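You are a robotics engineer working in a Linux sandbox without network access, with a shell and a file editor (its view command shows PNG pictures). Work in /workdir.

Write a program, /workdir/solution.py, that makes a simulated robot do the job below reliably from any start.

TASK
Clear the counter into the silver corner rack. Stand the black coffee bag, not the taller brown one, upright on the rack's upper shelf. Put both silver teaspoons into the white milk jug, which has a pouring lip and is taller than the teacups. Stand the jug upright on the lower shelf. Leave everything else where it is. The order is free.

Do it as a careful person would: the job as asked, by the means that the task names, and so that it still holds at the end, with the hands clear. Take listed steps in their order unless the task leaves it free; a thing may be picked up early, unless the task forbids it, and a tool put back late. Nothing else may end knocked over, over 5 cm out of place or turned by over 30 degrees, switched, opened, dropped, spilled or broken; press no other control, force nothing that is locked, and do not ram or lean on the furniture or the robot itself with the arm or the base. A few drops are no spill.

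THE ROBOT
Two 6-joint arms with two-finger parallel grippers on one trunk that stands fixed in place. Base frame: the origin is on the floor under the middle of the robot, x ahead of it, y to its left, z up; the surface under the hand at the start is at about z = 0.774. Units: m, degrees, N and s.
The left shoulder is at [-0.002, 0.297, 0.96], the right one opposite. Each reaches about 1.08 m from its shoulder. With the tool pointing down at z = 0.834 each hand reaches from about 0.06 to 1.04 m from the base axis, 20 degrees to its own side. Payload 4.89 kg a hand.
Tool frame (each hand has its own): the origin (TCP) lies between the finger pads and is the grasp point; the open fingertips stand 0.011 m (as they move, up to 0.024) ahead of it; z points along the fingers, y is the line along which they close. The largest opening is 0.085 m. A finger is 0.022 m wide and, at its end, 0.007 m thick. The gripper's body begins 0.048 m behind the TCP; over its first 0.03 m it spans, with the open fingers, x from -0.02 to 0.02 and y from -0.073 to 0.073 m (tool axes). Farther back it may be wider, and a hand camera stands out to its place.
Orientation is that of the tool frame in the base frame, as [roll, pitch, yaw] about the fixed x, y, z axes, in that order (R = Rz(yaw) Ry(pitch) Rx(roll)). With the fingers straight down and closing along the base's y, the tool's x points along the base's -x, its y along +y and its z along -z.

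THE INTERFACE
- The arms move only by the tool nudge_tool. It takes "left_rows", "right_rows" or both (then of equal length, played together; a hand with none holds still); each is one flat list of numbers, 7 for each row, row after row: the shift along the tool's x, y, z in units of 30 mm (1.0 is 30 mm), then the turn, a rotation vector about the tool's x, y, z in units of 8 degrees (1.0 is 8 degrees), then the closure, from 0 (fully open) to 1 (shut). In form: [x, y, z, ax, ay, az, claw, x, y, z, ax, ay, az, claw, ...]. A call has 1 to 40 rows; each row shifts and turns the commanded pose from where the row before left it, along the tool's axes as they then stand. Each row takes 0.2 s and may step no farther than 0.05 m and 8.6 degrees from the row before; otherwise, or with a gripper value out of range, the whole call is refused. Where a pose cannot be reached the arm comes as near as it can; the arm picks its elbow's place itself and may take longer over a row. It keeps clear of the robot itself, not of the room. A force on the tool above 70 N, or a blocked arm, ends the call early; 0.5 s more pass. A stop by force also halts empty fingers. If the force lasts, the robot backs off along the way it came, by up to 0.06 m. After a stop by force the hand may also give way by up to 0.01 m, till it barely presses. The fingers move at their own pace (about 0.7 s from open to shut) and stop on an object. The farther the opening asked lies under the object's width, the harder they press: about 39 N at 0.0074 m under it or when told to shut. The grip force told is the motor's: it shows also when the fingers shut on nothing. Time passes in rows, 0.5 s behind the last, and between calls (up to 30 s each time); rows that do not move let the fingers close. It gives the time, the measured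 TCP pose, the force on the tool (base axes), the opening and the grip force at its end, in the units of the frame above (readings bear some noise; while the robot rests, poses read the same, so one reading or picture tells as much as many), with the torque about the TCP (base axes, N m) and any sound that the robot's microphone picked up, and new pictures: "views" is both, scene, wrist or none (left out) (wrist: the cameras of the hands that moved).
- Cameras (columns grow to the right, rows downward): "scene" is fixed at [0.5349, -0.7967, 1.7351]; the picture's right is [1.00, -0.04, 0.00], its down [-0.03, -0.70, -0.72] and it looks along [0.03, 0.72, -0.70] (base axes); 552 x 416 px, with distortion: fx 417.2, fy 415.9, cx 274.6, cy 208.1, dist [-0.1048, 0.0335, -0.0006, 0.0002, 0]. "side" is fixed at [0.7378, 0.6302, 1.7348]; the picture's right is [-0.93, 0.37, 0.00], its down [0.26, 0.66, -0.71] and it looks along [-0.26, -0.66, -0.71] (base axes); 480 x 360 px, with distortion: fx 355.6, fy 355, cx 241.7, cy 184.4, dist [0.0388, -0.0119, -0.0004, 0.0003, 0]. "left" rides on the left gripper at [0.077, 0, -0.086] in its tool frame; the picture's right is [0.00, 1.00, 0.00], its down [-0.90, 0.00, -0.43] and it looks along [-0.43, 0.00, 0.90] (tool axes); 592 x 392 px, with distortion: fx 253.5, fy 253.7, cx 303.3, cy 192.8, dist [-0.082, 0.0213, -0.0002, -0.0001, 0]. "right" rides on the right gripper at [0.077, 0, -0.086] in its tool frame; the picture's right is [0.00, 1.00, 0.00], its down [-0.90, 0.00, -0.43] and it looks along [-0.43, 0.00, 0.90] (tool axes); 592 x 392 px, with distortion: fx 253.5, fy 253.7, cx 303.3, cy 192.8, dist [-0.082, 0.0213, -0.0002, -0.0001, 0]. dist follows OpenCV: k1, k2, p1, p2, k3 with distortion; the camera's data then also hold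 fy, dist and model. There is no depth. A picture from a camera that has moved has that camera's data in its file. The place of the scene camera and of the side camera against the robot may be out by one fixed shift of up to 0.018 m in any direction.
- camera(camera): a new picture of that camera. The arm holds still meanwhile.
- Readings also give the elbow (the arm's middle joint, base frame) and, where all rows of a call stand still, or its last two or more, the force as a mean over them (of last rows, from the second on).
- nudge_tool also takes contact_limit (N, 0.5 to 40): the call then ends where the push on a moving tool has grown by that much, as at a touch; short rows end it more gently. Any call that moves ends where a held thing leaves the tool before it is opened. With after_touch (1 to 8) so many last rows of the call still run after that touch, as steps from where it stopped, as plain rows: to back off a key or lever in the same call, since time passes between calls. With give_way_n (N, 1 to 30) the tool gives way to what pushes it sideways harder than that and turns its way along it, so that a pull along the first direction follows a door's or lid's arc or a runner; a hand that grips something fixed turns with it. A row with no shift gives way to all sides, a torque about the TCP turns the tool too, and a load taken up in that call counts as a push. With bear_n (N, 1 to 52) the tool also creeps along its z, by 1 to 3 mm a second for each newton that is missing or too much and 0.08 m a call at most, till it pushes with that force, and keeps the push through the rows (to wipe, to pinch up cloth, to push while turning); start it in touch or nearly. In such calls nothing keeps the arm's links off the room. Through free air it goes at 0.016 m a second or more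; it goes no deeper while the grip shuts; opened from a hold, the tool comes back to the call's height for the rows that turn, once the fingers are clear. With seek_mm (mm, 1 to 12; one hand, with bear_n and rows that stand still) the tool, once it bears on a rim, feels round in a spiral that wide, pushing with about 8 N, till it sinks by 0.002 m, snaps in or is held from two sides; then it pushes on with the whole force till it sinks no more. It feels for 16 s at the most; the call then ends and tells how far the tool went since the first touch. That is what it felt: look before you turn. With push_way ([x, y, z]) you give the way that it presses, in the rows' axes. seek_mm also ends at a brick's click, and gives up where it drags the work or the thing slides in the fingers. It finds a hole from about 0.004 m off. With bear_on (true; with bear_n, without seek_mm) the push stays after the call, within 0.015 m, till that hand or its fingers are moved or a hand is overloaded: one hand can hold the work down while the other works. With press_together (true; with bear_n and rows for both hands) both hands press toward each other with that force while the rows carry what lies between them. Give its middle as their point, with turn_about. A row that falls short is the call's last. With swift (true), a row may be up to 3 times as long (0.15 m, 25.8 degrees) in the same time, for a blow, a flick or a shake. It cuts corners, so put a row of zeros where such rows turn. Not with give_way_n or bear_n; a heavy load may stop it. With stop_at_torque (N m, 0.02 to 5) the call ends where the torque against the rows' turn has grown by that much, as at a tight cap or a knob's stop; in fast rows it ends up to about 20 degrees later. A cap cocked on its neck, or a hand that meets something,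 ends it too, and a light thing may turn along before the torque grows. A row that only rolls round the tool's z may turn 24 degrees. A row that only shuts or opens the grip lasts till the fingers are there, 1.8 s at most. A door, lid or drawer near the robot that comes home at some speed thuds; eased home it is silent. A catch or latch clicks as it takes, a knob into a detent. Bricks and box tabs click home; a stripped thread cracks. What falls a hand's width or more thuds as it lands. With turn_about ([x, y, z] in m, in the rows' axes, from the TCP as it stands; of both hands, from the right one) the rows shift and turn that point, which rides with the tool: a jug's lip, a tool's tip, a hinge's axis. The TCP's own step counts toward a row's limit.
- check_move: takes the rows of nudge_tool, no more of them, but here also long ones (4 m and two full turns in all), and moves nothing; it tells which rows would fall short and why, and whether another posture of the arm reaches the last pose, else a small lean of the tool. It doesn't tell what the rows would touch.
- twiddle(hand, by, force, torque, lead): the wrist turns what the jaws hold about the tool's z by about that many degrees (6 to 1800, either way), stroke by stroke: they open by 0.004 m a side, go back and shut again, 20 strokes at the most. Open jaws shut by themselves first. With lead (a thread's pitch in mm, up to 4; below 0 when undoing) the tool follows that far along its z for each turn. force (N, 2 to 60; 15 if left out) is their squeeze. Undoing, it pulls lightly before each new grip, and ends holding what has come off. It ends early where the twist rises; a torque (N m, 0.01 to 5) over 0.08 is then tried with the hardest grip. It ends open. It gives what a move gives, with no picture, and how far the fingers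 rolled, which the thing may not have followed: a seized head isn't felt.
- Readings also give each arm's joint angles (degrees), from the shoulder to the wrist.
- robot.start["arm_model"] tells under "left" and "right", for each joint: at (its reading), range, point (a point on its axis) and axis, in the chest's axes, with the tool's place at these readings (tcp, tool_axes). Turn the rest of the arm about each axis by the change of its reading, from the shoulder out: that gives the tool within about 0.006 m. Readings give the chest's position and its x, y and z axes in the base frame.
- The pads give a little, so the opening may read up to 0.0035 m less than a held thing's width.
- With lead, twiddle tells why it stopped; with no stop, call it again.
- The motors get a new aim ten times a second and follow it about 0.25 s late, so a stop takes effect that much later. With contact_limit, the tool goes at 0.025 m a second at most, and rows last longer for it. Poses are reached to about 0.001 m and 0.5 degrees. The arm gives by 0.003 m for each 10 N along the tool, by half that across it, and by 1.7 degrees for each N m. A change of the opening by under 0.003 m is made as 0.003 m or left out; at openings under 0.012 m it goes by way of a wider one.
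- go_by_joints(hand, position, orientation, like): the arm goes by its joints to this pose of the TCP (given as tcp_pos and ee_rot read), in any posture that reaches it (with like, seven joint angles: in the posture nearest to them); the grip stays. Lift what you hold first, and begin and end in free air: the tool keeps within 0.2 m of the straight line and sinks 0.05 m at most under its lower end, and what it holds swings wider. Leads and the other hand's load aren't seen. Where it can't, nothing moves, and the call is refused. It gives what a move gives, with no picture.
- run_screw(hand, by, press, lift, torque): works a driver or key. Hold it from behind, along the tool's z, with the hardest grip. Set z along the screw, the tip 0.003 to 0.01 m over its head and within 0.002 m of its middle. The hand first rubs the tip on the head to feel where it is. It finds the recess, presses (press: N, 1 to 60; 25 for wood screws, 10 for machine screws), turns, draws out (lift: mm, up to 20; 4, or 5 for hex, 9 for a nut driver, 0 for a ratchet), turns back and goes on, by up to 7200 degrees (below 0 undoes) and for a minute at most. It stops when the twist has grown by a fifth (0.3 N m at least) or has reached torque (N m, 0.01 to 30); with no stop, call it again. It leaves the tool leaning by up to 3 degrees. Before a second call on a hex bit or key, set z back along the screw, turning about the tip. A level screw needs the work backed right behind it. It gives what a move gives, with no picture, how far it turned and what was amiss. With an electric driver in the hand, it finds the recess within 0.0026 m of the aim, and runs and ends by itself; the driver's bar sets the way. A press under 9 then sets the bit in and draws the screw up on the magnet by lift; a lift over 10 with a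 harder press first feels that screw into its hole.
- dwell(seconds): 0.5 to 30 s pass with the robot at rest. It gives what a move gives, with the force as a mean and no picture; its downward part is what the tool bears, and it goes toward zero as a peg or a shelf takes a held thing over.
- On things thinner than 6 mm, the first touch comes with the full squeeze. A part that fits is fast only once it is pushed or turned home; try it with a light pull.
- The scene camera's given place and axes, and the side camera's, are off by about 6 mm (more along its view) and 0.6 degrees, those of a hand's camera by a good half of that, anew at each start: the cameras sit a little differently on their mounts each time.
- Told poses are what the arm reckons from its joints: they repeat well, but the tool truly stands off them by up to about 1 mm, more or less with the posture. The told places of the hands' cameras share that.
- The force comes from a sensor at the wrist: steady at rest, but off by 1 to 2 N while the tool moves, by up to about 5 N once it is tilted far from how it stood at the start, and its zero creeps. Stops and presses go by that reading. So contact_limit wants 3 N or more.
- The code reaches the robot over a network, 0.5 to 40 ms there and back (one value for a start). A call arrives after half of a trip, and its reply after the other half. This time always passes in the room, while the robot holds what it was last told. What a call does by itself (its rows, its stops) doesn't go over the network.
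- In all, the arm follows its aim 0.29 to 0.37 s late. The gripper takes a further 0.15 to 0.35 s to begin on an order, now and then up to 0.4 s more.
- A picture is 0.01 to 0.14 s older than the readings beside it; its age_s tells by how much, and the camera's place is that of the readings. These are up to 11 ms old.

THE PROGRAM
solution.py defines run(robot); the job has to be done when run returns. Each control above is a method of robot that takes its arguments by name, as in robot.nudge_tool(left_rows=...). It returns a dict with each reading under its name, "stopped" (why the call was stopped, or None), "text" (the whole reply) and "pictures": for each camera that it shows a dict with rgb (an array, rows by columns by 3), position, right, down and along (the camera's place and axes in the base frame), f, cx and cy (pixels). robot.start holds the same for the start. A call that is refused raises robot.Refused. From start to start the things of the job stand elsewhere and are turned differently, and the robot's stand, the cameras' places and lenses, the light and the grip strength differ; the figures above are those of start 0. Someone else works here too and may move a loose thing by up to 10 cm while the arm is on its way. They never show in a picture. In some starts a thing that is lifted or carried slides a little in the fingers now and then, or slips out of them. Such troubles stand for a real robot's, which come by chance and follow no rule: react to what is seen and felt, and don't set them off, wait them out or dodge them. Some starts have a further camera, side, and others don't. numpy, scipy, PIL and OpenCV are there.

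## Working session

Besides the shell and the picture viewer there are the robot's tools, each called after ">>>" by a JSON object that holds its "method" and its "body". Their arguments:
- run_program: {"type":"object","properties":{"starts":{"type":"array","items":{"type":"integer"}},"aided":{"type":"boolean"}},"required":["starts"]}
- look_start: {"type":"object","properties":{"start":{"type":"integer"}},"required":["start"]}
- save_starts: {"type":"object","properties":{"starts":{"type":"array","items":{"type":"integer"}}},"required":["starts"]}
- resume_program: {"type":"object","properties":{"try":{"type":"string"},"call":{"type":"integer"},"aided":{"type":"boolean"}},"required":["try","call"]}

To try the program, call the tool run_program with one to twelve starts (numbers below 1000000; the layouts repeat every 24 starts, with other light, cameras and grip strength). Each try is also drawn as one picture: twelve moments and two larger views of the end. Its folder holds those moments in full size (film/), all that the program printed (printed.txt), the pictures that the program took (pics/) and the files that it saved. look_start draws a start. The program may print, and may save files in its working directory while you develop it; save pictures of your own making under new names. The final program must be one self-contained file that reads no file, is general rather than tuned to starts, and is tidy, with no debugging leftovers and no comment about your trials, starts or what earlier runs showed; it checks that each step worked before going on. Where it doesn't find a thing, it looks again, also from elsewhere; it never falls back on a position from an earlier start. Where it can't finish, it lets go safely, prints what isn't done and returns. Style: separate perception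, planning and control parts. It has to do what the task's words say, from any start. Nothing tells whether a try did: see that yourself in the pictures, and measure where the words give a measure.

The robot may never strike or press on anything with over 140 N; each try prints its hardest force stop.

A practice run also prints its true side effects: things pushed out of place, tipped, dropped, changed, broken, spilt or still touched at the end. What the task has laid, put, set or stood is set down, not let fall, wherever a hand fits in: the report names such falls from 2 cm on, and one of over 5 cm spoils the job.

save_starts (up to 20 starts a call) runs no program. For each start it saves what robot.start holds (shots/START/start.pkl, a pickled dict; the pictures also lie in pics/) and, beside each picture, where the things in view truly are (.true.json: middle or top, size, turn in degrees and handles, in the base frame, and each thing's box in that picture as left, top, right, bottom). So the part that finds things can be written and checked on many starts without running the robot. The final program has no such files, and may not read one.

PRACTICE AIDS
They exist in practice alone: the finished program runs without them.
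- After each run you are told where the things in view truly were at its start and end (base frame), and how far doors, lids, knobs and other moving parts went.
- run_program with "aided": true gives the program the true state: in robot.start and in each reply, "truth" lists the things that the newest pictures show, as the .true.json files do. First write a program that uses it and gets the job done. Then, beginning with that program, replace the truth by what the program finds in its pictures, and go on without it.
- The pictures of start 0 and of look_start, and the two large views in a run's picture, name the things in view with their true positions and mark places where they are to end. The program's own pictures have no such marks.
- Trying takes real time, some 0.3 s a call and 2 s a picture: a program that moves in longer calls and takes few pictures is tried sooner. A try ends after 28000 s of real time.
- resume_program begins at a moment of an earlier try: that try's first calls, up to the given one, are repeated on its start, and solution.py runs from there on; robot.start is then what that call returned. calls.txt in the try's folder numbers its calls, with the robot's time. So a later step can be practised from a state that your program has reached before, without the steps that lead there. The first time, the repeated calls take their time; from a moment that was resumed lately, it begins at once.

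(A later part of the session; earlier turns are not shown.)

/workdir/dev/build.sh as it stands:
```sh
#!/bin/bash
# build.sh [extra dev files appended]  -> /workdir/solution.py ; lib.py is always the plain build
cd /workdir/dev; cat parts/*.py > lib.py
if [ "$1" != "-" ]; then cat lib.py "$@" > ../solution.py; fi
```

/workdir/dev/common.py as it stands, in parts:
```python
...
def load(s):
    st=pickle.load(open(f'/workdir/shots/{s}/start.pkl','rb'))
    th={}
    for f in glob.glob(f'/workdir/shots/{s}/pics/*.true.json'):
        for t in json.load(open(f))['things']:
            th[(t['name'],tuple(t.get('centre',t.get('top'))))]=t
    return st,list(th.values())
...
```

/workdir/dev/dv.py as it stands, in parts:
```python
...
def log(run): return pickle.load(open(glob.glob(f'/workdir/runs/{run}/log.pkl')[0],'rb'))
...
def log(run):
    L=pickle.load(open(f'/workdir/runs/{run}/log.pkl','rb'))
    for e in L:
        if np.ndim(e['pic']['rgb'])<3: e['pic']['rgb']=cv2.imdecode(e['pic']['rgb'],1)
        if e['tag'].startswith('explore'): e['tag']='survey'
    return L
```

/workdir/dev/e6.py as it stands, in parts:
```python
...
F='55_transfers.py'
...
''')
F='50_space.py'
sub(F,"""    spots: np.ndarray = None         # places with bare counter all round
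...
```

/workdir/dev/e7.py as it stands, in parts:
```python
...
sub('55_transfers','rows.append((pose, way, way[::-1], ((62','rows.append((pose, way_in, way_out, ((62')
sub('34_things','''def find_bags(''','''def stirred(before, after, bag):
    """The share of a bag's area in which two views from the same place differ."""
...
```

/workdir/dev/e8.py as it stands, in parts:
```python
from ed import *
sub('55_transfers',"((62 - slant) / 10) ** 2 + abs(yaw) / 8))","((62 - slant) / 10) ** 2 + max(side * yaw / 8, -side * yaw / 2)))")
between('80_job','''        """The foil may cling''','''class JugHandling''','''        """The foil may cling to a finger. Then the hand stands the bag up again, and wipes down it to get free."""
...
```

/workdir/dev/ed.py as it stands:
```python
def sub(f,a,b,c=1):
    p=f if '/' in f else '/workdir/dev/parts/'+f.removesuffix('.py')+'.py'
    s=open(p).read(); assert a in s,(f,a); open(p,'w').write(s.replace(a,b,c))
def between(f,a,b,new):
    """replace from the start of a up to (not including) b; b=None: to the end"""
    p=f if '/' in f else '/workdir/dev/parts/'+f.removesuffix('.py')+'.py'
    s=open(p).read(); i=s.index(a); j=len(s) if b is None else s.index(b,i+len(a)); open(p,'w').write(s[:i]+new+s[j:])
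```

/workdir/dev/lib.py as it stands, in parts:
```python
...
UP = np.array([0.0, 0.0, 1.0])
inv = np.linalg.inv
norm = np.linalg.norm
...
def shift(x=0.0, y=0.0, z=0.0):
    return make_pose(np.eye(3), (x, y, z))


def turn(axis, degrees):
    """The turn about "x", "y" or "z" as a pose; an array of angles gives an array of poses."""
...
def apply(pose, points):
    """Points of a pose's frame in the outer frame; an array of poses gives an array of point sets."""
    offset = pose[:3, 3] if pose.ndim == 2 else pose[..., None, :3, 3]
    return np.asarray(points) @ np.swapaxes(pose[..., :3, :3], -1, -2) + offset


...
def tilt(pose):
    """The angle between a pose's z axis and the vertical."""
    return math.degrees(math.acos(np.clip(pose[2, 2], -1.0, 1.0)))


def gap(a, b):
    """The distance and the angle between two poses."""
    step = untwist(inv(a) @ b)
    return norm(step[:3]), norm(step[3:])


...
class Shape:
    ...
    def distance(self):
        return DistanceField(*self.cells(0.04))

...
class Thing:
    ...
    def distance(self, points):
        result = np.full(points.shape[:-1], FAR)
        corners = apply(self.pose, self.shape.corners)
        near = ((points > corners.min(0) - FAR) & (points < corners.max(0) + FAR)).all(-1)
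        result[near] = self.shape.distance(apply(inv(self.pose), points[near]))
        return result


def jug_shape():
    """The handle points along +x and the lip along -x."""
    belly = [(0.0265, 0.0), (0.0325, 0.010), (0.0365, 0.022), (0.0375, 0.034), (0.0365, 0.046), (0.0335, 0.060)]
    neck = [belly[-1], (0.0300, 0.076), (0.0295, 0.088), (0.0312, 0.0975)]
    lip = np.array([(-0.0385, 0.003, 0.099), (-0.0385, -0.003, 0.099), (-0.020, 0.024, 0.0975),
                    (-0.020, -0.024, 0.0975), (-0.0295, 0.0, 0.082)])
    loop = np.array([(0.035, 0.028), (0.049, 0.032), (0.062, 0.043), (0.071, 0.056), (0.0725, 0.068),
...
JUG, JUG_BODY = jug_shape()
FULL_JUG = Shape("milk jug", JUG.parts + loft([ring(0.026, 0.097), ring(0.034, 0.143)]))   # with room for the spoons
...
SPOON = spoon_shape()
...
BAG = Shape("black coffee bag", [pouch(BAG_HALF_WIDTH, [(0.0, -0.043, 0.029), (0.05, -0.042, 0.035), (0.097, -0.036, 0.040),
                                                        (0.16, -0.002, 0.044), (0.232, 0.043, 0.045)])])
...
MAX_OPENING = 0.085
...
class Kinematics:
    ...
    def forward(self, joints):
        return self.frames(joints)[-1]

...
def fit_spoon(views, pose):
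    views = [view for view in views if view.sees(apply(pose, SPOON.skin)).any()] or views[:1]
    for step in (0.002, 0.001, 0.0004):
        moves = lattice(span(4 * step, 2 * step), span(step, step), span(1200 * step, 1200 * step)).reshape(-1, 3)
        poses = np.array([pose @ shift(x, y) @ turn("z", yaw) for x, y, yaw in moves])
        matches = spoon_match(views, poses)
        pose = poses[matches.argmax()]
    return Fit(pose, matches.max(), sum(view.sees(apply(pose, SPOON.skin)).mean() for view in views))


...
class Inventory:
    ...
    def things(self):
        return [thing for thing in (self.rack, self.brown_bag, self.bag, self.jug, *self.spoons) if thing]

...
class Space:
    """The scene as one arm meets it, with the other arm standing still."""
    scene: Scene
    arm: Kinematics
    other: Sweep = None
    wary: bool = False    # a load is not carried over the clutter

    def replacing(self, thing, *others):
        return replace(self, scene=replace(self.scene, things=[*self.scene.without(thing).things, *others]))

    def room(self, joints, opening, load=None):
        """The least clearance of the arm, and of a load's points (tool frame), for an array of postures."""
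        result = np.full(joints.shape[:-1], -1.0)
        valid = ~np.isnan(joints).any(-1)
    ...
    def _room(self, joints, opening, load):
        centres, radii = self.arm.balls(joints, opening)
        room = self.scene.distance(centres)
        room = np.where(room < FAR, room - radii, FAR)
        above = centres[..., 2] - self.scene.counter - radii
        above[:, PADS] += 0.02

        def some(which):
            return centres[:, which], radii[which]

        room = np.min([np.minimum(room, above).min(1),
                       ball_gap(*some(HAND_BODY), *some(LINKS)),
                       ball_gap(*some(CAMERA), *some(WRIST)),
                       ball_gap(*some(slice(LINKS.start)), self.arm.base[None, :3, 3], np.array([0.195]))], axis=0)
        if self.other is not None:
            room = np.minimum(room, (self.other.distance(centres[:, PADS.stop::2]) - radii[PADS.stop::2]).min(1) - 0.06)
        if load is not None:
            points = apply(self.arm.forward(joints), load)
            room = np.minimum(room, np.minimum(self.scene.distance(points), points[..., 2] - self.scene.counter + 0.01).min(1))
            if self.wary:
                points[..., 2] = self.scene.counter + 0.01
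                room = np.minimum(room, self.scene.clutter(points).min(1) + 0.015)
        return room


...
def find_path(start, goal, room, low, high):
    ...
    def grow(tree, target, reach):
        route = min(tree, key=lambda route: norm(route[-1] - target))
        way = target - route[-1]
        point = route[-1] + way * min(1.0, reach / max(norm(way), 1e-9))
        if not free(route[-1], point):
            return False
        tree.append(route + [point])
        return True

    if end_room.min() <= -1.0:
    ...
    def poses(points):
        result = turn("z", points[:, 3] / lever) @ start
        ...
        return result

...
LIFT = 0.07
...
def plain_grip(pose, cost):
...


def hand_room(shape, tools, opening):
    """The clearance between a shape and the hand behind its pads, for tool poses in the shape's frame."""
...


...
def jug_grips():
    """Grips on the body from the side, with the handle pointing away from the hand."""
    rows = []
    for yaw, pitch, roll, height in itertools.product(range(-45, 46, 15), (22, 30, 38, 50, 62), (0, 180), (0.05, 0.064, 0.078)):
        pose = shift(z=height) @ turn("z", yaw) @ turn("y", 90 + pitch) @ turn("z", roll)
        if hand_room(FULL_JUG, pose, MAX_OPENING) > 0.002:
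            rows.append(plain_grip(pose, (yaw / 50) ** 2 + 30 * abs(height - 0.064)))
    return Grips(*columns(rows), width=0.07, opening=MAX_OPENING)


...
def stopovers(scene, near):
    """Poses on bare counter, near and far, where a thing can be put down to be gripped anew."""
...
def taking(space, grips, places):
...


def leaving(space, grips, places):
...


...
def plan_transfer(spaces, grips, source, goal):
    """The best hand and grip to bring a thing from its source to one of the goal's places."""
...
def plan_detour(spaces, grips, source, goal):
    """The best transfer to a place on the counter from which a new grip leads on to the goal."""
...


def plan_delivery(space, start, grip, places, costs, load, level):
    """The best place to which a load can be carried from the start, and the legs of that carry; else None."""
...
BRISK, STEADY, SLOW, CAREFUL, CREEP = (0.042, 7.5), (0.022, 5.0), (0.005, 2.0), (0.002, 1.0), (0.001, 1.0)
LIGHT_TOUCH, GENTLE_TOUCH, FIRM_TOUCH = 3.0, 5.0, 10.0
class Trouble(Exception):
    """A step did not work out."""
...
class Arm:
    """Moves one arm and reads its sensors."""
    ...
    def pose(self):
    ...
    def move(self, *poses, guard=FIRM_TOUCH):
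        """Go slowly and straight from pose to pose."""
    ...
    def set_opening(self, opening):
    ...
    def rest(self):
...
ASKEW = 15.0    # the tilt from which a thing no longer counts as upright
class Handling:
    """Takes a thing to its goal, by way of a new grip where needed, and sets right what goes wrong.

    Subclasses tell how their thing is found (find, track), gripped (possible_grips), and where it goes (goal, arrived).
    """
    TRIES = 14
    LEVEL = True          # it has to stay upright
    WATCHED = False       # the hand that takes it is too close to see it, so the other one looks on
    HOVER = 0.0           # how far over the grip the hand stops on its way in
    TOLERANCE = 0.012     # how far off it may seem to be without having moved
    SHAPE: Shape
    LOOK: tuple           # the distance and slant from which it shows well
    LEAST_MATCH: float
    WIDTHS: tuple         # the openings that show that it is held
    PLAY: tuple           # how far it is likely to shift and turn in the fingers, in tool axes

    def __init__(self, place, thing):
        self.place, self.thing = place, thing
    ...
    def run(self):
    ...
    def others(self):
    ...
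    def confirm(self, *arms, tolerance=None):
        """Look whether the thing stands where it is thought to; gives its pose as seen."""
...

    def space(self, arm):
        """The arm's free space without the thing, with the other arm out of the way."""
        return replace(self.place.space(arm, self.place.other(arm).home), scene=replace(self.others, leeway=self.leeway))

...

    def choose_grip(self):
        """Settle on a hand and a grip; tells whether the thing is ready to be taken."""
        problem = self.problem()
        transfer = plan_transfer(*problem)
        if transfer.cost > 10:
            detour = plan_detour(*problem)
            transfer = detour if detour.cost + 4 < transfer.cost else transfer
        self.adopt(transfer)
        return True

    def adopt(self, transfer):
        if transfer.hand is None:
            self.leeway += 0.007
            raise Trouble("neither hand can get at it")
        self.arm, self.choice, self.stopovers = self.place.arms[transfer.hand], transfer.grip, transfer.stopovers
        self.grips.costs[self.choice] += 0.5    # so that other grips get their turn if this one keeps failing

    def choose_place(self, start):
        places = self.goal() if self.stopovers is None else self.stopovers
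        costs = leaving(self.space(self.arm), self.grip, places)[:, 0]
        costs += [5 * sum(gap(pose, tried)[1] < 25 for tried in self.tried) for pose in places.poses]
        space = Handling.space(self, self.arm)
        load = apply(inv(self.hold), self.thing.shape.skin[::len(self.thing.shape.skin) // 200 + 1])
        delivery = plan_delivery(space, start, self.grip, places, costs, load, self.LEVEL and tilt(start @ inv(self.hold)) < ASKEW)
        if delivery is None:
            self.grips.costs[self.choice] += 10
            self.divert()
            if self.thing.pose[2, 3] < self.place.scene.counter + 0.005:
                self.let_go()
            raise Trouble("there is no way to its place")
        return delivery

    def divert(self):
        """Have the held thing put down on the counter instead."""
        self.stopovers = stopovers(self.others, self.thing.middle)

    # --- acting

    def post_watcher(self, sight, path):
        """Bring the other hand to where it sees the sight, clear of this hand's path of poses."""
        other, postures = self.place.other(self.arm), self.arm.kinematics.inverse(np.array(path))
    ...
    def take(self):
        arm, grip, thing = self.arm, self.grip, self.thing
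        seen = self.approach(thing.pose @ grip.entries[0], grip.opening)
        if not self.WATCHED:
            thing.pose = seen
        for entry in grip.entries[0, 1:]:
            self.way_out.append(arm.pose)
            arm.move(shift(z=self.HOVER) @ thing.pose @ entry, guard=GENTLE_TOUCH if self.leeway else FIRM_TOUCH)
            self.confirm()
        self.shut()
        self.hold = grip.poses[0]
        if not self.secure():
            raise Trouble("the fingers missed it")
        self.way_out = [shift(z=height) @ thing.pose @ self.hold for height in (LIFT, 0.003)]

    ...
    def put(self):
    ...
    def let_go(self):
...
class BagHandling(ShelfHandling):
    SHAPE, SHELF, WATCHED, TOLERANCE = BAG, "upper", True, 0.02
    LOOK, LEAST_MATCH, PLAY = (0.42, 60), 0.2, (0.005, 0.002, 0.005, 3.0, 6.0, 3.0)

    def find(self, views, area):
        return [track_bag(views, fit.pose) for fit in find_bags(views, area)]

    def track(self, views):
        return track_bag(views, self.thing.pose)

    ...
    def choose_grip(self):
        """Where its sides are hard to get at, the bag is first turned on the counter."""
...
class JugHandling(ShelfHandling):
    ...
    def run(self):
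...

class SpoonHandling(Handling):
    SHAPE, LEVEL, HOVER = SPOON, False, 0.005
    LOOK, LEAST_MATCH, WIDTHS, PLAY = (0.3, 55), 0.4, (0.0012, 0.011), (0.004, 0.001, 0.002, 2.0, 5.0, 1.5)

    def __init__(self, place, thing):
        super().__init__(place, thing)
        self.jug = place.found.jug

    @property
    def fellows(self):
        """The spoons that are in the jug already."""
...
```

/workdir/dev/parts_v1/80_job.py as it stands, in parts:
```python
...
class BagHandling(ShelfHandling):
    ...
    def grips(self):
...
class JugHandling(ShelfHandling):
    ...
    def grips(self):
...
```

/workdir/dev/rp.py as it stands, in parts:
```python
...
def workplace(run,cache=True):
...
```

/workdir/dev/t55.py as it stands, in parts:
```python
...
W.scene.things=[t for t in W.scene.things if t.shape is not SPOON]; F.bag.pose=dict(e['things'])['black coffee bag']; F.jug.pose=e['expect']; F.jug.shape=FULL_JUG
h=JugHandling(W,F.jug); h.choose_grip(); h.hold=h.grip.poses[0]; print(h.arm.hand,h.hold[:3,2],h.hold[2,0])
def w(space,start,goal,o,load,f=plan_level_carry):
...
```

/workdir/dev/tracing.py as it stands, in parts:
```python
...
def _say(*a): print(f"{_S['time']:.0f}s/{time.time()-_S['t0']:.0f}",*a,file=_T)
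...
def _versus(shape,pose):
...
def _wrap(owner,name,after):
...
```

```bash
cd /workdir/dev; cat parts/36_room.py
```

```text
# =============================================================================
# Perception: the room
# =============================================================================

@dataclass
class Inventory:
    """The things that have been found."""
    rack: Thing = None
    brown_bag: Thing = None
    bag: Thing = None
    jug: Thing = None
    spoons: list = field(default_factory=list)
    in_jug: list = field(default_factory=list)    # the poses, in the jug's frame, of the spoons that are in it

    @property
    def things(self):
        return [thing for thing in (self.rack, self.brown_bag, self.bag, self.jug, *self.spoons) if thing]

    @property
    def complete(self):
        return len(self.things) == 6


def whole_counter(height):
    return search_area(np.array([0.7, 0.0, height]), (0.52, 0.85))


def past(views, things, margin=3):
    """The views without all that the things cover."""
    return [view.behind([part for thing in things for part in thing.parts], margin) for view in views]


def take_inventory(views):
    found = Inventory()
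    rack = find_rack(views)
    if rack is None:
        return found
    found.rack, area = Thing(RACK, rack), whole_counter(rack[2, 3])

    def best(shape, fits):
        return Thing(shape, fits[0].pose) if fits else None

    found.bag = best(BAG, find_bags(past(views, found.things), area))
    found.brown_bag = best(BROWN_BAG, find_bags(past(views, found.things), area, BROWN_BAG))
    if found.bag:
        others = [thing for thing in found.things if thing is not found.bag]
        found.bag.pose = track_bag(unhidden(views, others, found.bag.middle), found.bag.pose).pose
    found.jug = best(JUG, find_jugs(past(views, found.things), area))
    found.spoons = [Thing(SPOON, fit.pose) for fit in find_spoons(past(views, found.things), area)[:2]]
    return found


def find_wall(views, rack):
    """The wall behind the rack, by the shadow along its foot: a pose whose x axis points into it."""
    depths = np.arange(RACK_CORNER[0], 0.35, 0.002)
    lines = apply(rack, lattice(depths, span(1.0, 0.01), [0.0])[:, :, 0])
    shade = ndimage.gaussian_filter1d(average(views, [view.texture for view in views], lines)[..., 0].mean(1), 5.0)
    climb = 0.009   # the shadow climbs the wall, which makes it seem farther off
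    return rack @ shift(max(depths[0], depths[shade.argmin()] - climb) if shade.min() < -0.08 else depths[0])


def map_clutter(views, found):
    """The distance field of whatever else stands on the counter, and the spots with bare counter all round.

    A thing's height is where the edges of all views come to lie on one another.
    """
    step = 0.005
    cells, heights = lattice(np.arange(0.2, 1.25, step), span(0.85, step), [found.rack.pose[2, 3]])[:, :, 0], np.arange(0, 0.13, step)
    agreement = np.zeros(cells.shape[:2] + heights.shape, np.float32)
    for level, height in enumerate(heights):
        total = count = 0
        for view in views:
            pixels = view.project(cells + height * UP)
            clear, slope = cv2.erode(sample(view.clear, pixels), disc(1)), gradient(sample(view.grey, pixels), 0.5)
            total, count = total + slope * (clear / np.hypot(norm(slope, axis=2), 0.03))[..., None], count + clear
        agreement[:, :, level] = norm(total, axis=2) / (count + 1.5)
    edges = (agreement > 0.62) & (agreement >= ndimage.maximum_filter(agreement, (1, 1, 11)))
    edges &= agreement > 0.93 * ndimage.maximum_filter(agreement, (5, 5, 21))
    footprint = average(views, (1 - view.plain for view in views), cells + step * UP) > 0.7
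    edges = large_patches(edges, 8) & (footprint & among_things(found, cells, (0.03, 0.5)))[..., None]
    filled = np.logical_or.accumulate(edges[..., ::-1], axis=2)[..., ::-1]
    filled[..., :2] = filled[..., 2:3]
    bare = (ndimage.distance_transform_edt(~footprint) * step > 0.09) & among_things(found, cells, (-0.02, 0.05))
    return DistanceField(filled, cells[0, 0], step), cells[::3, ::3][bare[::3, ::3]]


def among_things(found, points, margins):
    """Which points lie within the stretch of counter that the things stand on, across it and along it."""
    local = inv(found.rack.pose)
    spots = apply(local, [thing.pose[:3, 3] for thing in found.things if thing is not found.brown_bag])[:, :2]
    points = apply(local, points)[..., :2]
    return ((points > spots.min(0) - margins) & (points < spots.max(0) + margins + RACK_CORNER)).all(-1)


BALL = np.vstack([ring(1.08 * math.cos(angle), 1.08 * math.sin(angle), 8) for angle in np.radians([-65, -22, 22, 65])])


@dataclass
class Shot:
    """A hand camera's picture, with the tool's pose and the robot's parts that may show in it."""
    hand: str
    picture: dict
    tool: np.ndarray
    robot_parts: list


class Eyes:
    """The two hand cameras."""

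    def __init__(self, robot, arms):
        self.robot, self.arms = robot, arms
        self.mounts = dict.fromkeys(arms, HAND_CAMERA)

    def shoot(self, arm):
        parts = [apply(arm.pose, part) for part in hand_parts(arm.opening)]
        for other in self.arms.values():
            centres, radii = other.balls
            shown = LINKS if other is arm else slice(None)
            parts += [centre + radius * BALL for centre, radius in zip(centres[shown], radii[shown])]
        return Shot(arm.hand, self.robot.camera(camera=arm.hand)["pictures"][arm.hand], arm.pose, parts)

    def calibrate(self, shots):
        """Find how the cameras sit, from shots with the grippers open."""
        for hand in {shot.hand for shot in shots}:
            self.mounts[hand] = find_mount([shot.picture for shot in shots if shot.hand == hand])

    def view(self, shot):
        return View(shot.picture["rgb"], Lens.of(shot.picture), shot.tool @ self.mounts[shot.hand]).behind(shot.robot_parts, 4)

    def look(self, arm):
        return self.view(self.shoot(arm))
```

```bash
cd /workdir/dev; export OMP_NUM_THREADS=1; cat > mv.py <<'E'
"""mv.py runs...: non-task things that moved between logged truths"""
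import glob,sys,pickle,numpy as np,collections
for d in sorted(sum([glob.glob(f'/workdir/runs/{int(r):03d}_*') for r in sys.argv[1:]],[])):
    try: L=pickle.load(open(d+'/log.pkl','rb'))
    except Exception: continue
    K=collections.defaultdict(list); out=[]
    for i,e in enumerate(L):
        for t in e['truth'] or []:
            n=t['name']
            if n in('teaspoon','milk jug') or (n=='coffee bag' and t.get('size',[0]*3)[2]<.25) or 'centre' not in t or 'shelf' in n: continue
            c=np.array(t['centre']); dd=min([np.linalg.norm(c-k) for k in K[n]],default=9)
            if dd>.004:
                K[n].append(c)
                if i>12 and dd<.15: out.append((i,n,int(dd*1e3)))
    if out: print(d.split('/')[-1],out)
E
python mv.py 14 26 27 28 35; python - <<'E'
from rp import *
for pitch in (22,30,38,50,62):
    print(pitch,[[int(1e3*hand_room(FULL_JUG,shift(z=h)@turn('z',y)@turn('y',90+pitch)@turn('z',r),MAX_OPENING)) for y in (0,15,30,45)] for r in (0,180) for h in (.05,.064,.078)])
E
grep -h -A1 '== milk' ../runs/0{27,28,35}_*/trace.txt | grep plan | awk '{printf "%s ",$NF}'; for f in ../runs/0{27,28,35}_*/trace.txt; do awk '/== milk/{p=1} p&&/ held /' $f | sed -E 's/.*held [^ ]+ (\[[^]]*\]).*/\1/; s/[. ]+/ /g' | tr '\n' ' '; done
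```

```text
014_start13 [(31, 'teacup', 118)]
014_start19 [(23, 'teacup', 118), (27, 'teacup', 120)]
014_start2 [(29, 'teacup', 119), (40, 'teacup', 121)]
014_start20 [(190, 'teacup', 118)]
014_start21 [(49, 'teacup', 118), (50, 'teacup', 121), (79, 'corner rack', 44), (83, 'corner rack', 4), (89, 'corner rack', 6), (91, 'corner rack', 5), (93, 'corner rack', 4)]
014_start3 [(29, 'teacup', 119), (29, 'teacup', 120)]
014_start6 [(26, 'teacup', 117), (43, 'teacup', 120), (45, 'corner rack', 8)]
014_start7 [(18, 'corner rack', 18), (19, 'corner rack', 8), (41, 'saucer', 5), (45, 'saucer', 4), (176, 'teacup', 118), (176, 'teacup', 121)]
014_start8 [(23, 'teacup', 118)]
014_start9 [(67, 'teacup', 118), (67, 'teacup', 120)]
027_start1 [(33, 'teacup', 118), (33, 'teacup', 120)]
027_start13 [(37, 'teacup', 118)]
027_start2 [(28, 'teacup', 119), (44, 'teacup', 121)]
027_start20 [(55, 'teacup', 118)]
027_start21 [(34, 'teacup', 118), (43, 'teacup', 121)]
027_start3 [(23, 'teacup', 119), (23, 'teacup', 120)]
027_start5 [(36, 'teacup', 118), (38, 'teacup', 120)]
027_start7 [(24, 'teacup', 118), (24, 'teacup', 121)]
027_start8 [(17, 'teacup', 118)]
027_start9 [(55, 'teacup', 118)]
028_start100 [(19, 'corner rack', 11), (27, 'teacup', 118), (48, 'teacup', 120)]
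028_start102 [(26, 'teacup', 117), (34, 'teacup', 120)]
028_start106 [(43, 'teacup', 118), (50, 'teacup', 121)]
028_start107 [(30, 'teacup', 118), (33, 'teacup', 120)]
028_start108 [(26, 'teacup', 118), (30, 'teacup', 121)]
028_start111 [(31, 'teacup', 117), (31, 'teacup', 120)]
028_start112 [(27, 'teacup', 118), (28, 'teacup', 120)]
028_start96 [(45, 'teacup', 118), (56, 'teacup', 121)]
028_start97 [(33, 'teacup', 118), (33, 'teacup', 120)]
035_start100 [(29, 'teacup', 118), (50, 'teacup', 120)]
035_start104 [(20, 'teacup', 118), (27, 'teacup', 121)]
035_start107 [(26, 'teacup', 118), (33, 'teacup', 120)]
035_start113 [(25, 'teacup', 118), (29, 'teacup', 121)]
035_start114 [(40, 'teacup', 118), (50, 'teacup', 120)]
035_start115 [(21, 'teacup', 118), (25, 'teacup', 120)]
035_start117 [(23, 'teacup', 118), (30, 'teacup', 121)]
035_start118 [(25, 'teacup', 118), (65, 'teacup', 120)]
035_start119 [(29, 'teacup', 118), (29, 'teacup', 121)]
035_start121 [(26, 'teacup', 118), (63, 'teacup', 120)]
22 [[12, 11, 11, 11], [7, 7, 9, 10], [5, 5, 8, 10], [12, 10, 11, 11], [7, 7, 9, 10], [5, 5, 8, 10]]
30 [[4, 4, 8, 8], [0, 0, 4, 6], [4, 4, 7, 9], [4, 4, 8, 8], [0, 0, 4, 6], [4, 4, 7, 9]]
38 [[-5, -5, -6, -4], [-3, -4, 0, 1], [3, 2, 3, 1], [-3, -3, 0, 0], [-3, -4, 0, 1], [3, 2, 3, 1]]
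50 [[-13, -14, -10, -8], [-5, -6, -6, -6], [-7, -8, -9, -8], [-13, -14, -10, -6], [-5, -6, -6, -6], [-7, -8, -9, -8]]
62 [[-17, -16, -16, -16], [-20, -17, -17, -20], [-20, -20, -20, -20], [-17, -16, -16, -16], [-20, -17, -17, -20], [-20, -20, -20, -20]]
] ] ] ] ] ] ] ] ] ] ] ] ] ] ] ] ] ] ] ] ] ] ] ] ] ] ] ] inf ] [ 1 0 1 0 -2 -1 ] [ 4 -0 -1 -0 1 0 ] [-0 0 2 0 -0 0 ] [ 1 0 -2 -0 1 -0 ] [ 2 -0 1 -0 1 0 ] [ 3 0 1 0 5 -0 ] [ 2 -0 -0 0 2 -0 ] [ 1 -1 -1 0 0 0 ] [ 3 -0 2 0 2 -0 ] [ 3 -0 2 0 -2 0 ] [ 5 1 -2 0 4 -0 ] [ 5 -0 -2 -0 3 0 ] [ 8 -0 0 -0 2 -0 ] [ 3 -0 0 0 2 -0 ] [ 4 -0 -1 0 2 0 ] [ 3 0 -0 -0 2 -0 ] [ 3 -0 0 0 1 0 ] [ 2 1 -3 0 0 -0 ] [ 3 -0 1 0 -1 -0 ] [ 5 0 -4 -0 -5 0 ] [-3 0 0 0 -3 -0 ] [ 2 -0 -0 -0 -3 -0 ] [-0 -0 -1 0 1 -0 ] [ 4 -0 -1 -0 1 0 ] [ 1 -0 1 0 1 -0 ] [ 2 -0 -2 -0 2 0 ] [ 2 0 0 -0 3 0 ] [ 2 -0 1 -0 1 0 ] [ 2 -0 2 -0 2 0 ] [ 2 -0 1 1 3 0 ] [-1 0 6 0 1 -0 ] [-1 0 3 0 -1 -1 ] 
```

```bash
cd /workdir/dev; export OMP_NUM_THREADS=1; grep -A4 '== milk' ../runs/035_start119/trace.txt; cat > e9.py <<'E'
from ed import *
sub('55_transfers','''        if hand_room(FULL_JUG, pose, MAX_OPENING) > 0.002:
            rows.append(plain_grip(pose, (yaw''','''        room = hand_room(FULL_JUG, pose, MAX_OPENING)
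        if room > 0.002:
            rows.append(plain_grip(pose @ shift(z=min(room - 0.008, 0.0)), (yaw''')
sub('55_transfers','(22, 30, 38, 50, 62), (0, 180), (0.05','(22, 30, 38), (0, 180), (0.05')
sub('34_things','''    for step in (0.002, 0.001, 0.0004):
''','''    for step in (0.002, 0.002, 0.002, 0.001, 0.0004):
''')
sub('50_space','# a load is not carried over the clutter',"# a load is kept over the counter, and not carried over the clutter")
sub('50_space','''                points[..., 2] = self.scene.counter + 0.01
                room = np.minimum(room, self.scene.clutter(points).min(1) + 0.015)
''','''                room = np.minimum(room, self.scene.room_below(points).min(1) + 0.015)
''')
sub('50_space','''        return result


class Sweep''','''        return result

    def room_below(self, points):
        """How far the counter under the points is from the clutter and from its front edge."""
        below, inward = points * (1, 1, 0) + (self.counter + 0.01) * UP, self.wall[:3, 0]
        return np.minimum(self.clutter(below), below @ inward - (self.spots @ inward).min(initial=1.0) + 0.06)


class Sweep''')
sub('80_job','TRIES = 14','TRIES = 20')
sub('80_job','''    TOLERANCE = 0.012 ''','''    GUARD = GENTLE_TOUCH  # the touch at which it stops there
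    TOLERANCE = 0.012 ''')
sub('80_job','SHAPE, SHELF, WATCHED, TOLERANCE = BAG, "upper", True, 0.02','SHAPE, SHELF, WATCHED, GUARD, TOLERANCE = BAG, "upper", True, FIRM_TOUCH, 0.02')
sub('80_job','''        if not self.WATCHED:
            thing.pose = seen
        for entry in grip.entries[0, 1:]:
            self.way_out.append(arm.pose)
            arm.move(shift(z=self.HOVER) @ thing.pose @ entry, guard=GENTLE_TOUCH if self.leeway else FIRM_TOUCH)
            self.confirm()
''','''        for entry in grip.entries[0, 1:]:
            if not self.WATCHED:
                thing.pose = seen
            self.way_out.append(arm.pose)
            arm.move(shift(z=self.HOVER) @ thing.pose @ entry, guard=self.GUARD)
            seen = self.confirm()
''')
sub('80_job','(0.3, 55), 0.4, (0.0012','(0.3, 55), 0.35, (0.0012')
between('80_job','''    def choose_grip(self):
        """Settle on''','''    def divert(self):''','''    def choose_grip(self):
        """Settle on a hand and a grip; tells whether the thing is ready to be taken."""
        problem = self.problem()
        transfer = plan_transfer(*problem)
        if transfer.cost > 10:
            detour = plan_detour(*problem)
            transfer = detour if detour.cost + 4 < transfer.cost else transfer
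        return self.adopt(transfer)

    def adopt(self, transfer):
        """Take on a transfer; tells whether there is a way for it."""
        if transfer.hand is None:
            self.leeway += 0.007
            raise Trouble("neither hand can get at it")
        self.arm, self.choice, self.stopovers = self.place.arms[transfer.hand], transfer.grip, transfer.stopovers
        self.grips.costs[self.choice] += 0.5    # so that other grips get their turn if this one keeps failing
        return bool(self.delivery(shift(z=LIFT) @ self.thing.pose @ self.grip.poses[0]))

    def delivery(self, start):
        """The place to which the thing goes from a pose of the hand, and the legs of that carry; else None."""
        grip, skin = self.grip, self.thing.shape.skin
        places = self.goal() if self.stopovers is None else self.stopovers
        costs = leaving(self.space(self.arm), grip, places)[:, 0]
        costs += [5 * sum(gap(pose, tried)[1] < 25 for tried in self.tried) for pose in places.poses]
        load = apply(inv(grip.poses[0]), skin[::len(skin) // 200 + 1])
        level = self.LEVEL and tilt(start @ inv(grip.poses[0])) < ASKEW
        delivery = plan_delivery(Handling.space(self, self.arm), start, grip, places, costs, load, level)
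        if delivery is None:
            self.grips.costs += [3 * (gap(pose, grip.poses[0])[1] < 20) for pose in self.grips.poses]
        return delivery

    def choose_place(self, start):
        delivery = self.delivery(start)
        if delivery is None:
            self.divert()
            if self.thing.pose[2, 3] < self.place.scene.counter + 0.005:
                self.let_go()
            raise Trouble("there is no way to its place")
        return delivery

''')
sub('80_job','''            return False
        self.adopt(transfer)
        return True
''','''            return False
        return self.adopt(transfer)
''')
sub('80_job','''class SpoonHandling(Handling):''','''class JugClearing(JugHandling):
    """Puts the jug down elsewhere on the counter, out of the way."""

    def __init__(self, place, thing):
        super().__init__(place, thing)
        self.origin = Thing(thing.shape, thing.pose)

    def goal(self):
        return stopovers(replace(self.others, things=[*self.others.things, self.origin]), self.origin.middle)

    def arrived(self):
        return gap(self.thing.pose, self.origin.pose)[0] > 0.05 and tilt(self.thing.pose) < ASKEW


class SpoonHandling(Handling):''')
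sub('80_job','''    def space(self, arm):
        """The fingers go down''','''    def adopt(self, transfer):
        if transfer.hand is None and self.jug.distance(apply(self.thing.pose, SPOON.skin)).min() < 0.05:
            JugClearing(self.place, self.jug).run()
            self.lost = True
            return False
        return super().adopt(transfer)

    def space(self, arm):
        """The fingers go down''')
E
python e9.py; ./build.sh -; grep -n "^FAR" lib.py; cat > t56.py <<'E'
from rp import *
# how near the jug can a spoon lie and still be taken?
W=workplace('035_start115'); F=W.found; W.scene.things.remove(F.bag); W.scene.things.remove(F.spoons[1]); s=F.spoons[0]; J=F.jug.pose
for a in W.arms.values(): W.robot.put(a.hand,a.kinematics.forward(a.home),.085); a.reading=dict(W.robot.r)
for d in (.045,.055,.065,.08):
  for az,yaw in ((180,90),(135,45),(225,-45)):
    s.pose=shift(*J[:3,3])@turn('z',az)@shift(d)@turn('z',yaw-az); h=SpoonHandling(W,s); sp,G,src,goal=h.problem()
    print(d,az,round(min(taking(x,G,src).min() for x in sp.values()),1),end=' | ')
  print()
h=JugClearing(W,F.jug); print(h.choose_grip(),h.arm.hand,J[:3,3],h.delivery(shift(z=LIFT)@J@h.grip.poses[0])[0].poses[0,:3,3])
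E
python t56.py; sed -i 's/h.choose_grip(); h.hold/[print(h.choose_grip(),h.arm.hand,h.choice) for _ in range(3)]; exit(); h.hold/' t55.py; python t55.py
```

```text
306s/531 == milk jug
306s/532   plan None inf 
306s/537   plan right 13.5 [ 0.66 -0.66 -0.37]
323s/549    #48 track_jug 0.41/1.0 moved 4 true-seen [-1. -3. -2.] yaw -9 tilt 0/0
325s/551    #49 track_jug 0.39/1.0 moved 1 true-seen [-2. -2. -2.] yaw -8 tilt 0/0
140:FAR = 0.08    # distances beyond this do not matter
0.045 180 inf | 0.045 135 inf | 0.045 225 inf | 
0.055 180 28.7 | 0.055 135 inf | 0.055 225 26.5 | 
0.065 180 11.0 | 0.065 135 10.8 | 0.065 225 11.1 | 
0.08 180 3.3 | 0.08 135 2.8 | 0.08 225 3.0 | 
True right [0.5885 0.0927 0.7757] [0.47   0.17   0.7744]
False right 69
True left 19
True left 19
```

```bash
cd /workdir/dev; cat > x7.py <<'E'

BagHandling.run=lambda h:None
_follow=Arm.follow
def _f(arm,legs,speed,guard=None):
    if speed is STEADY and _S.get('what')=='milk jug' and not _S.get('dropped'):
        _S['dropped']=True; P=np.concatenate(legs); k=2+int(len(P)*.5*(abs(arm.pose[0,3])*1e3%1))
        _follow(arm,[P[:k]],speed); arm.set_opening(arm.opening+.008); arm.rest(); arm.set_opening(0.0)
        raise Trouble('dev drop')
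    return _follow(arm,legs,speed,guard)
Arm.follow=_f
_wrap(_G,'find_fallen_jugs',lambda F,*a:_say('   fallen',[f'{f.match:.2f} '+_versus(JUG,f.pose) for f in F]))
E
./build.sh tracing.py x7.py
```

```text
(no output)
```

>>> {"method": "run_program", "body": {"starts": [120,123,124,126,130,132,135,139], "aided": true}}

```text
start 120: the program ran to its end; ended at 405 s after 166 calls; force stops 0; side effects: none; picture: runs/037_start120/film.png
truly, at the start (base frame, m): coffee bag middle [0.8, -0.383, 0.88], turned 26.0 degrees; corner rack upper shelf top [0.852, -0.065, 1.027], turned -91.0 degrees; teaspoon middle [0.349, 0.082, 0.771], turned 30.0 degrees; milk jug middle [0.519, -0.068, 0.814], turned -165.0 degrees; teaspoon middle [0.297, 0.253, 0.771], turned -74.0 degrees; corner rack lower shelf top [0.852, -0.065, 0.777], turned -91.0 degrees
truly, at the end (base frame, m): coffee bag middle [0.8, -0.383, 0.88], turned 26.0 degrees; corner rack upper shelf top [0.852, -0.065, 1.027], turned -91.0 degrees; teaspoon middle [0.823, -0.088, 0.847], turned 163.0 degrees; milk jug middle [0.832, -0.094, 0.827], turned -30.0 degrees; teaspoon middle [0.828, -0.096, 0.852], turned 154.0 degrees
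truly, parts that move: kitchen scale tare button slides from 0 (shut) to 2 (open) mm: -0 at the start, -0 to -0 on the way, -0 at the end
Done: the black coffee bag on the upper shelf.
Done: the first teaspoon in the jug.
Done: the second teaspoon in the jug.
milk jug: dev drop
Done: the jug on the lower shelf.

start 123: the program ran to its end; ended at 578 s after 239 calls; force stops 0; side effects: none; picture: runs/037_start123/film.png
truly, at the start (base frame, m): coffee bag middle [0.821, -0.386, 0.89], turned 131.0 degrees; corner rack upper shelf top [0.89, -0.122, 1.038], turned -94.0 degrees; teaspoon middle [0.434, -0.047, 0.781], turned 151.0 degrees; milk jug middle [0.639, -0.021, 0.824], turned -94.0 degrees; teaspoon middle [0.405, 0.069, 0.781], turned 14.0 degrees; corner rack lower shelf top [0.89, -0.122, 0.788], turned -94.0 degrees
truly, at the end (base frame, m): coffee bag middle [0.821, -0.386, 0.89], turned 131.0 degrees; corner rack upper shelf top [0.89, -0.122, 1.038], turned -94.0 degrees; teaspoon middle [0.838, -0.143, 0.862], turned 19.0 degrees; milk jug middle [0.849, -0.137, 0.838], turned 92.0 degrees; teaspoon middle [0.835, -0.157, 0.861], turned 72.0 degrees; corner rack lower shelf top [0.89, -0.122, 0.788], turned -94.0 degrees
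truly, parts that move: kitchen scale tare button slides from 0 (shut) to 2 (open) mm: -0 at the start, -0 to -0 on the way, -0 at the end
Done: the black coffee bag on the upper shelf.
teaspoon: it is not where it was expected
Done: the first teaspoon in the jug.
Done: the second teaspoon in the jug.
milk jug: dev drop
milk jug: it is not where it was expected
milk jug: it is not where it was expected
Done: the jug on the lower shelf.

start 124: the program ran to its end; ended at 461 s after 185 calls; force stops 0; side effects: none; picture: runs/037_start124/film.png
truly, at the start (base frame, m): coffee bag middle [0.856, -0.315, 0.893], turned -179.0 degrees; corner rack upper shelf top [0.861, -0.055, 1.041], turned -93.0 degrees; teaspoon middle [0.327, -0.291, 0.784], turned -127.0 degrees; milk jug middle [0.483, -0.058, 0.827], turned 88.0 degrees; teaspoon middle [0.413, 0.117, 0.784], turned -40.0 degrees; corner rack lower shelf top [0.861, -0.055, 0.791], turned -93.0 degrees
truly, at the end (base frame, m): coffee bag middle [0.856, -0.315, 0.893], turned -179.0 degrees; corner rack upper shelf top [0.861, -0.055, 1.041], turned -93.0 degrees; teaspoon middle [0.81, -0.096, 0.862], turned 2.0 degrees; milk jug middle [0.841, -0.09, 0.841], turned 0.0 degrees; teaspoon middle [0.812, -0.089, 0.86], turned -1.0 degrees; corner rack lower shelf top [0.861, -0.055, 0.791], turned -93.0 degrees
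Done: the black coffee bag on the upper shelf.
Done: the first teaspoon in the jug.
Done: the second teaspoon in the jug.
milk jug: dev drop
milk jug: stopped in row 7 (right hand): the force on the tool changed by as much as was asked; the commanded pose now lies on the row's line, as far along as the tool got
Done: the jug on the lower shelf.

start 126: the program ran to its end; ended at 561 s after 241 calls; force stops 0; side effects: none; picture: runs/037_start126/film.png
truly, at the start (base frame, m): coffee bag middle [0.833, -0.299, 0.88], turned 7.0 degrees; corner rack upper shelf top [0.853, 0.032, 1.028], turned -86.0 degrees; teaspoon middle [0.365, -0.139, 0.771], turned -155.0 degrees; milk jug middle [0.525, 0.043, 0.814], turned -15.0 degrees; teaspoon middle [0.366, 0.34, 0.771], turned 144.0 degrees; corner rack lower shelf top [0.853, 0.032, 0.778], turned -86.0 degrees
truly, at the end (base frame, m): coffee bag middle [0.833, -0.299, 0.88], turned 7.0 degrees; corner rack upper shelf top [0.853, 0.032, 1.028], turned -86.0 degrees; teaspoon middle [0.828, -0.012, 0.85], turned 123.0 degrees; milk jug middle [0.818, 0.008, 0.828], turned 80.0 degrees; teaspoon middle [0.817, -0.023, 0.848], turned 71.0 degrees; corner rack lower shelf top [0.853, 0.032, 0.778], turned -86.0 degrees
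truly, parts that move: kitchen scale tare button slides from 0 (shut) to 2 (open) mm: -0 at the start, -0 to -0 on the way, -0 at the end
Done: the black coffee bag on the upper shelf.
teaspoon: it is not where it was expected
Done: the first teaspoon in the jug.
teaspoon: it does not go in
Done: the second teaspoon in the jug.
milk jug: dev drop
Done: the jug on the lower shelf.

start 130: the program ran to its end; ended at 733 s after 325 calls; force stops 0; side effects: none; picture: runs/037_start130/film.png
truly, at the start (base frame, m): coffee bag middle [0.876, -0.265, 0.891], turned 22.0 degrees; corner rack upper shelf top [0.879, 0.004, 1.039], turned -89.0 degrees; teaspoon middle [0.298, -0.126, 0.783], turned 70.0 degrees; milk jug middle [0.593, 0.131, 0.825], turned 49.0 degrees; teaspoon middle [0.291, 0.399, 0.783], turned -46.0 degrees; corner rack lower shelf top [0.879, 0.004, 0.789], turned -89.0 degrees
truly, at the end (base frame, m): coffee bag middle [0.876, -0.265, 0.891], turned 22.0 degrees; corner rack upper shelf top [0.879, 0.004, 1.039], turned -89.0 degrees; teaspoon middle [0.581, 0.22, 0.784], turned 117.0 degrees; milk jug middle [0.846, -0.015, 0.839], turned 81.0 degrees; teaspoon middle [0.86, -0.033, 0.863], turned -154.0 degrees; corner rack lower shelf top [0.879, 0.004, 0.789], turned -89.0 degrees
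truly, parts that move: kitchen scale tare button slides from 0 (shut) to 2 (open) mm: -0 at the start, -0 to -0 on the way, -0 at the end
Done: the black coffee bag on the upper shelf.
Done: the first teaspoon in the jug.
teaspoon: the right arm fell short
Done: the second teaspoon in the jug.
milk jug: dev drop
teaspoon: the fingers missed it
Done: the jug on the lower shelf.

start 132: the program ran to its end; ended at 718 s after 316 calls; force stops 0; side effects: none; picture: runs/037_start132/film.png
truly, at the start (base frame, m): coffee bag middle [0.925, -0.092, 0.896], turned 56.0 degrees; corner rack upper shelf top [0.905, 0.16, 1.044], turned -87.0 degrees; teaspoon middle [0.34, 0.113, 0.787], turned 38.0 degrees; milk jug middle [0.657, 0.262, 0.83], turned 136.0 degrees; teaspoon middle [0.356, 0.292, 0.787], turned 114.0 degrees; corner rack lower shelf top [0.905, 0.16, 0.794], turned -87.0 degrees
truly, at the end (base frame, m): coffee bag middle [0.925, -0.092, 0.896], turned 56.0 degrees; corner rack upper shelf top [0.905, 0.16, 1.044], turned -87.0 degrees; teaspoon middle [0.772, 0.338, 0.787], turned -115.0 degrees; milk jug middle [0.885, 0.15, 0.844], turned 30.0 degrees; teaspoon middle [0.883, 0.135, 0.867], turned 129.0 degrees; corner rack lower shelf top [0.905, 0.16, 0.794], turned -87.0 degrees
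truly, parts that move: kitchen scale tare button slides from 0 (shut) to 2 (open) mm: -0 at the start, -0 to -0 on the way, -0 at the end
Done: the black coffee bag on the upper shelf.
teaspoon: it is not where it was expected
Done: the first teaspoon in the jug.
teaspoon: it is not where it was expected
Done: the second teaspoon in the jug.
milk jug: dev drop
teaspoon: the fingers missed it
Done: the jug on the lower shelf.

start 135: the program ran to its end; ended at 629 s after 254 calls; force stops 0; side effects: none; picture: runs/037_start135/film.png
truly, at the start (base frame, m): coffee bag middle [0.842, -0.362, 0.894], turned 165.0 degrees; corner rack upper shelf top [0.9, -0.077, 1.041], turned -93.0 degrees; teaspoon middle [0.348, -0.256, 0.785], turned 75.0 degrees; milk jug middle [0.616, -0.059, 0.828], turned 2.0 degrees; teaspoon middle [0.469, 0.192, 0.785], turned 165.0 degrees; corner rack lower shelf top [0.9, -0.077, 0.791], turned -93.0 degrees
truly, at the end (base frame, m): coffee bag middle [0.842, -0.362, 0.894], turned 165.0 degrees; corner rack upper shelf top [0.9, -0.077, 1.041], turned -93.0 degrees; teaspoon middle [0.612, -0.058, 0.853], turned 175.0 degrees; milk jug middle [0.613, -0.055, 0.828], turned 10.0 degrees; teaspoon middle [0.426, -0.093, 0.785], turned -85.0 degrees; corner rack lower shelf top [0.9, -0.077, 0.791], turned -93.0 degrees
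truly, parts that move: kitchen scale tare button slides from 0 (shut) to 2 (open) mm: -0 at the start, -0 to -0 on the way, -0 at the end
Done: the black coffee bag on the upper shelf.
teaspoon: stopped in row 14 (left hand): the held thing left the tool; the commanded pose is now the measured one
Done: the first teaspoon in the jug.
teaspoon: it has slid in the fingers
teaspoon: the jug has moved
teaspoon: it has slid in the fingers
teaspoon: it has slid in the fingers
teaspoon: it does not go in
teaspoon: it has slid in the fingers
Not done: the second teaspoon in the jug (it has slid in the fingers).
milk jug: there is no way to its place
milk jug: there is no way to its place
milk jug: there is no way to its place
milk jug: there is no way to its place
Not done: the jug on the lower shelf (there is no way to its place).

start 139: the program ran to its end; ended at 354 s after 134 calls; force stops 0; side effects: milk jug tipped; picture: runs/037_start139/film.png
truly, at the start (base frame, m): coffee bag middle [0.933, 0.071, 0.897], turned 3.0 degrees; corner rack upper shelf top [0.863, 0.291, 1.045], turned -85.0 degrees; teaspoon middle [0.377, -0.008, 0.788], turned 12.0 degrees; milk jug middle [0.575, 0.31, 0.831], turned 72.0 degrees; teaspoon middle [0.346, 0.368, 0.788], turned -167.0 degrees; corner rack lower shelf top [0.863, 0.291, 0.795], turned -85.0 degrees
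truly, at the end (base frame, m): coffee bag middle [0.933, 0.071, 0.897], turned 3.0 degrees; corner rack upper shelf top [0.864, 0.291, 1.045], turned -85.0 degrees; teaspoon middle [0.708, 0.238, 0.815], turned 170.0 degrees; milk jug middle [0.675, 0.267, 0.82], turned 96.0 degrees; teaspoon middle [0.707, 0.247, 0.819], turned 173.0 degrees; corner rack lower shelf top [0.864, 0.291, 0.795], turned -85.0 degrees
truly, parts that move: kitchen scale tare button slides from 0 (shut) to 2 (open) mm: -0 at the start, -0 to -0 on the way, -0 at the end
Done: the black coffee bag on the upper shelf.
Done: the first teaspoon in the jug.
Done: the second teaspoon in the jug.
milk jug: dev drop
milk jug: neither hand can get at it
milk jug: neither hand can get at it
milk jug: neither hand can get at it
milk jug: neither hand can get at it
Not done: the jug on the lower shelf (neither hand can get at it).
```

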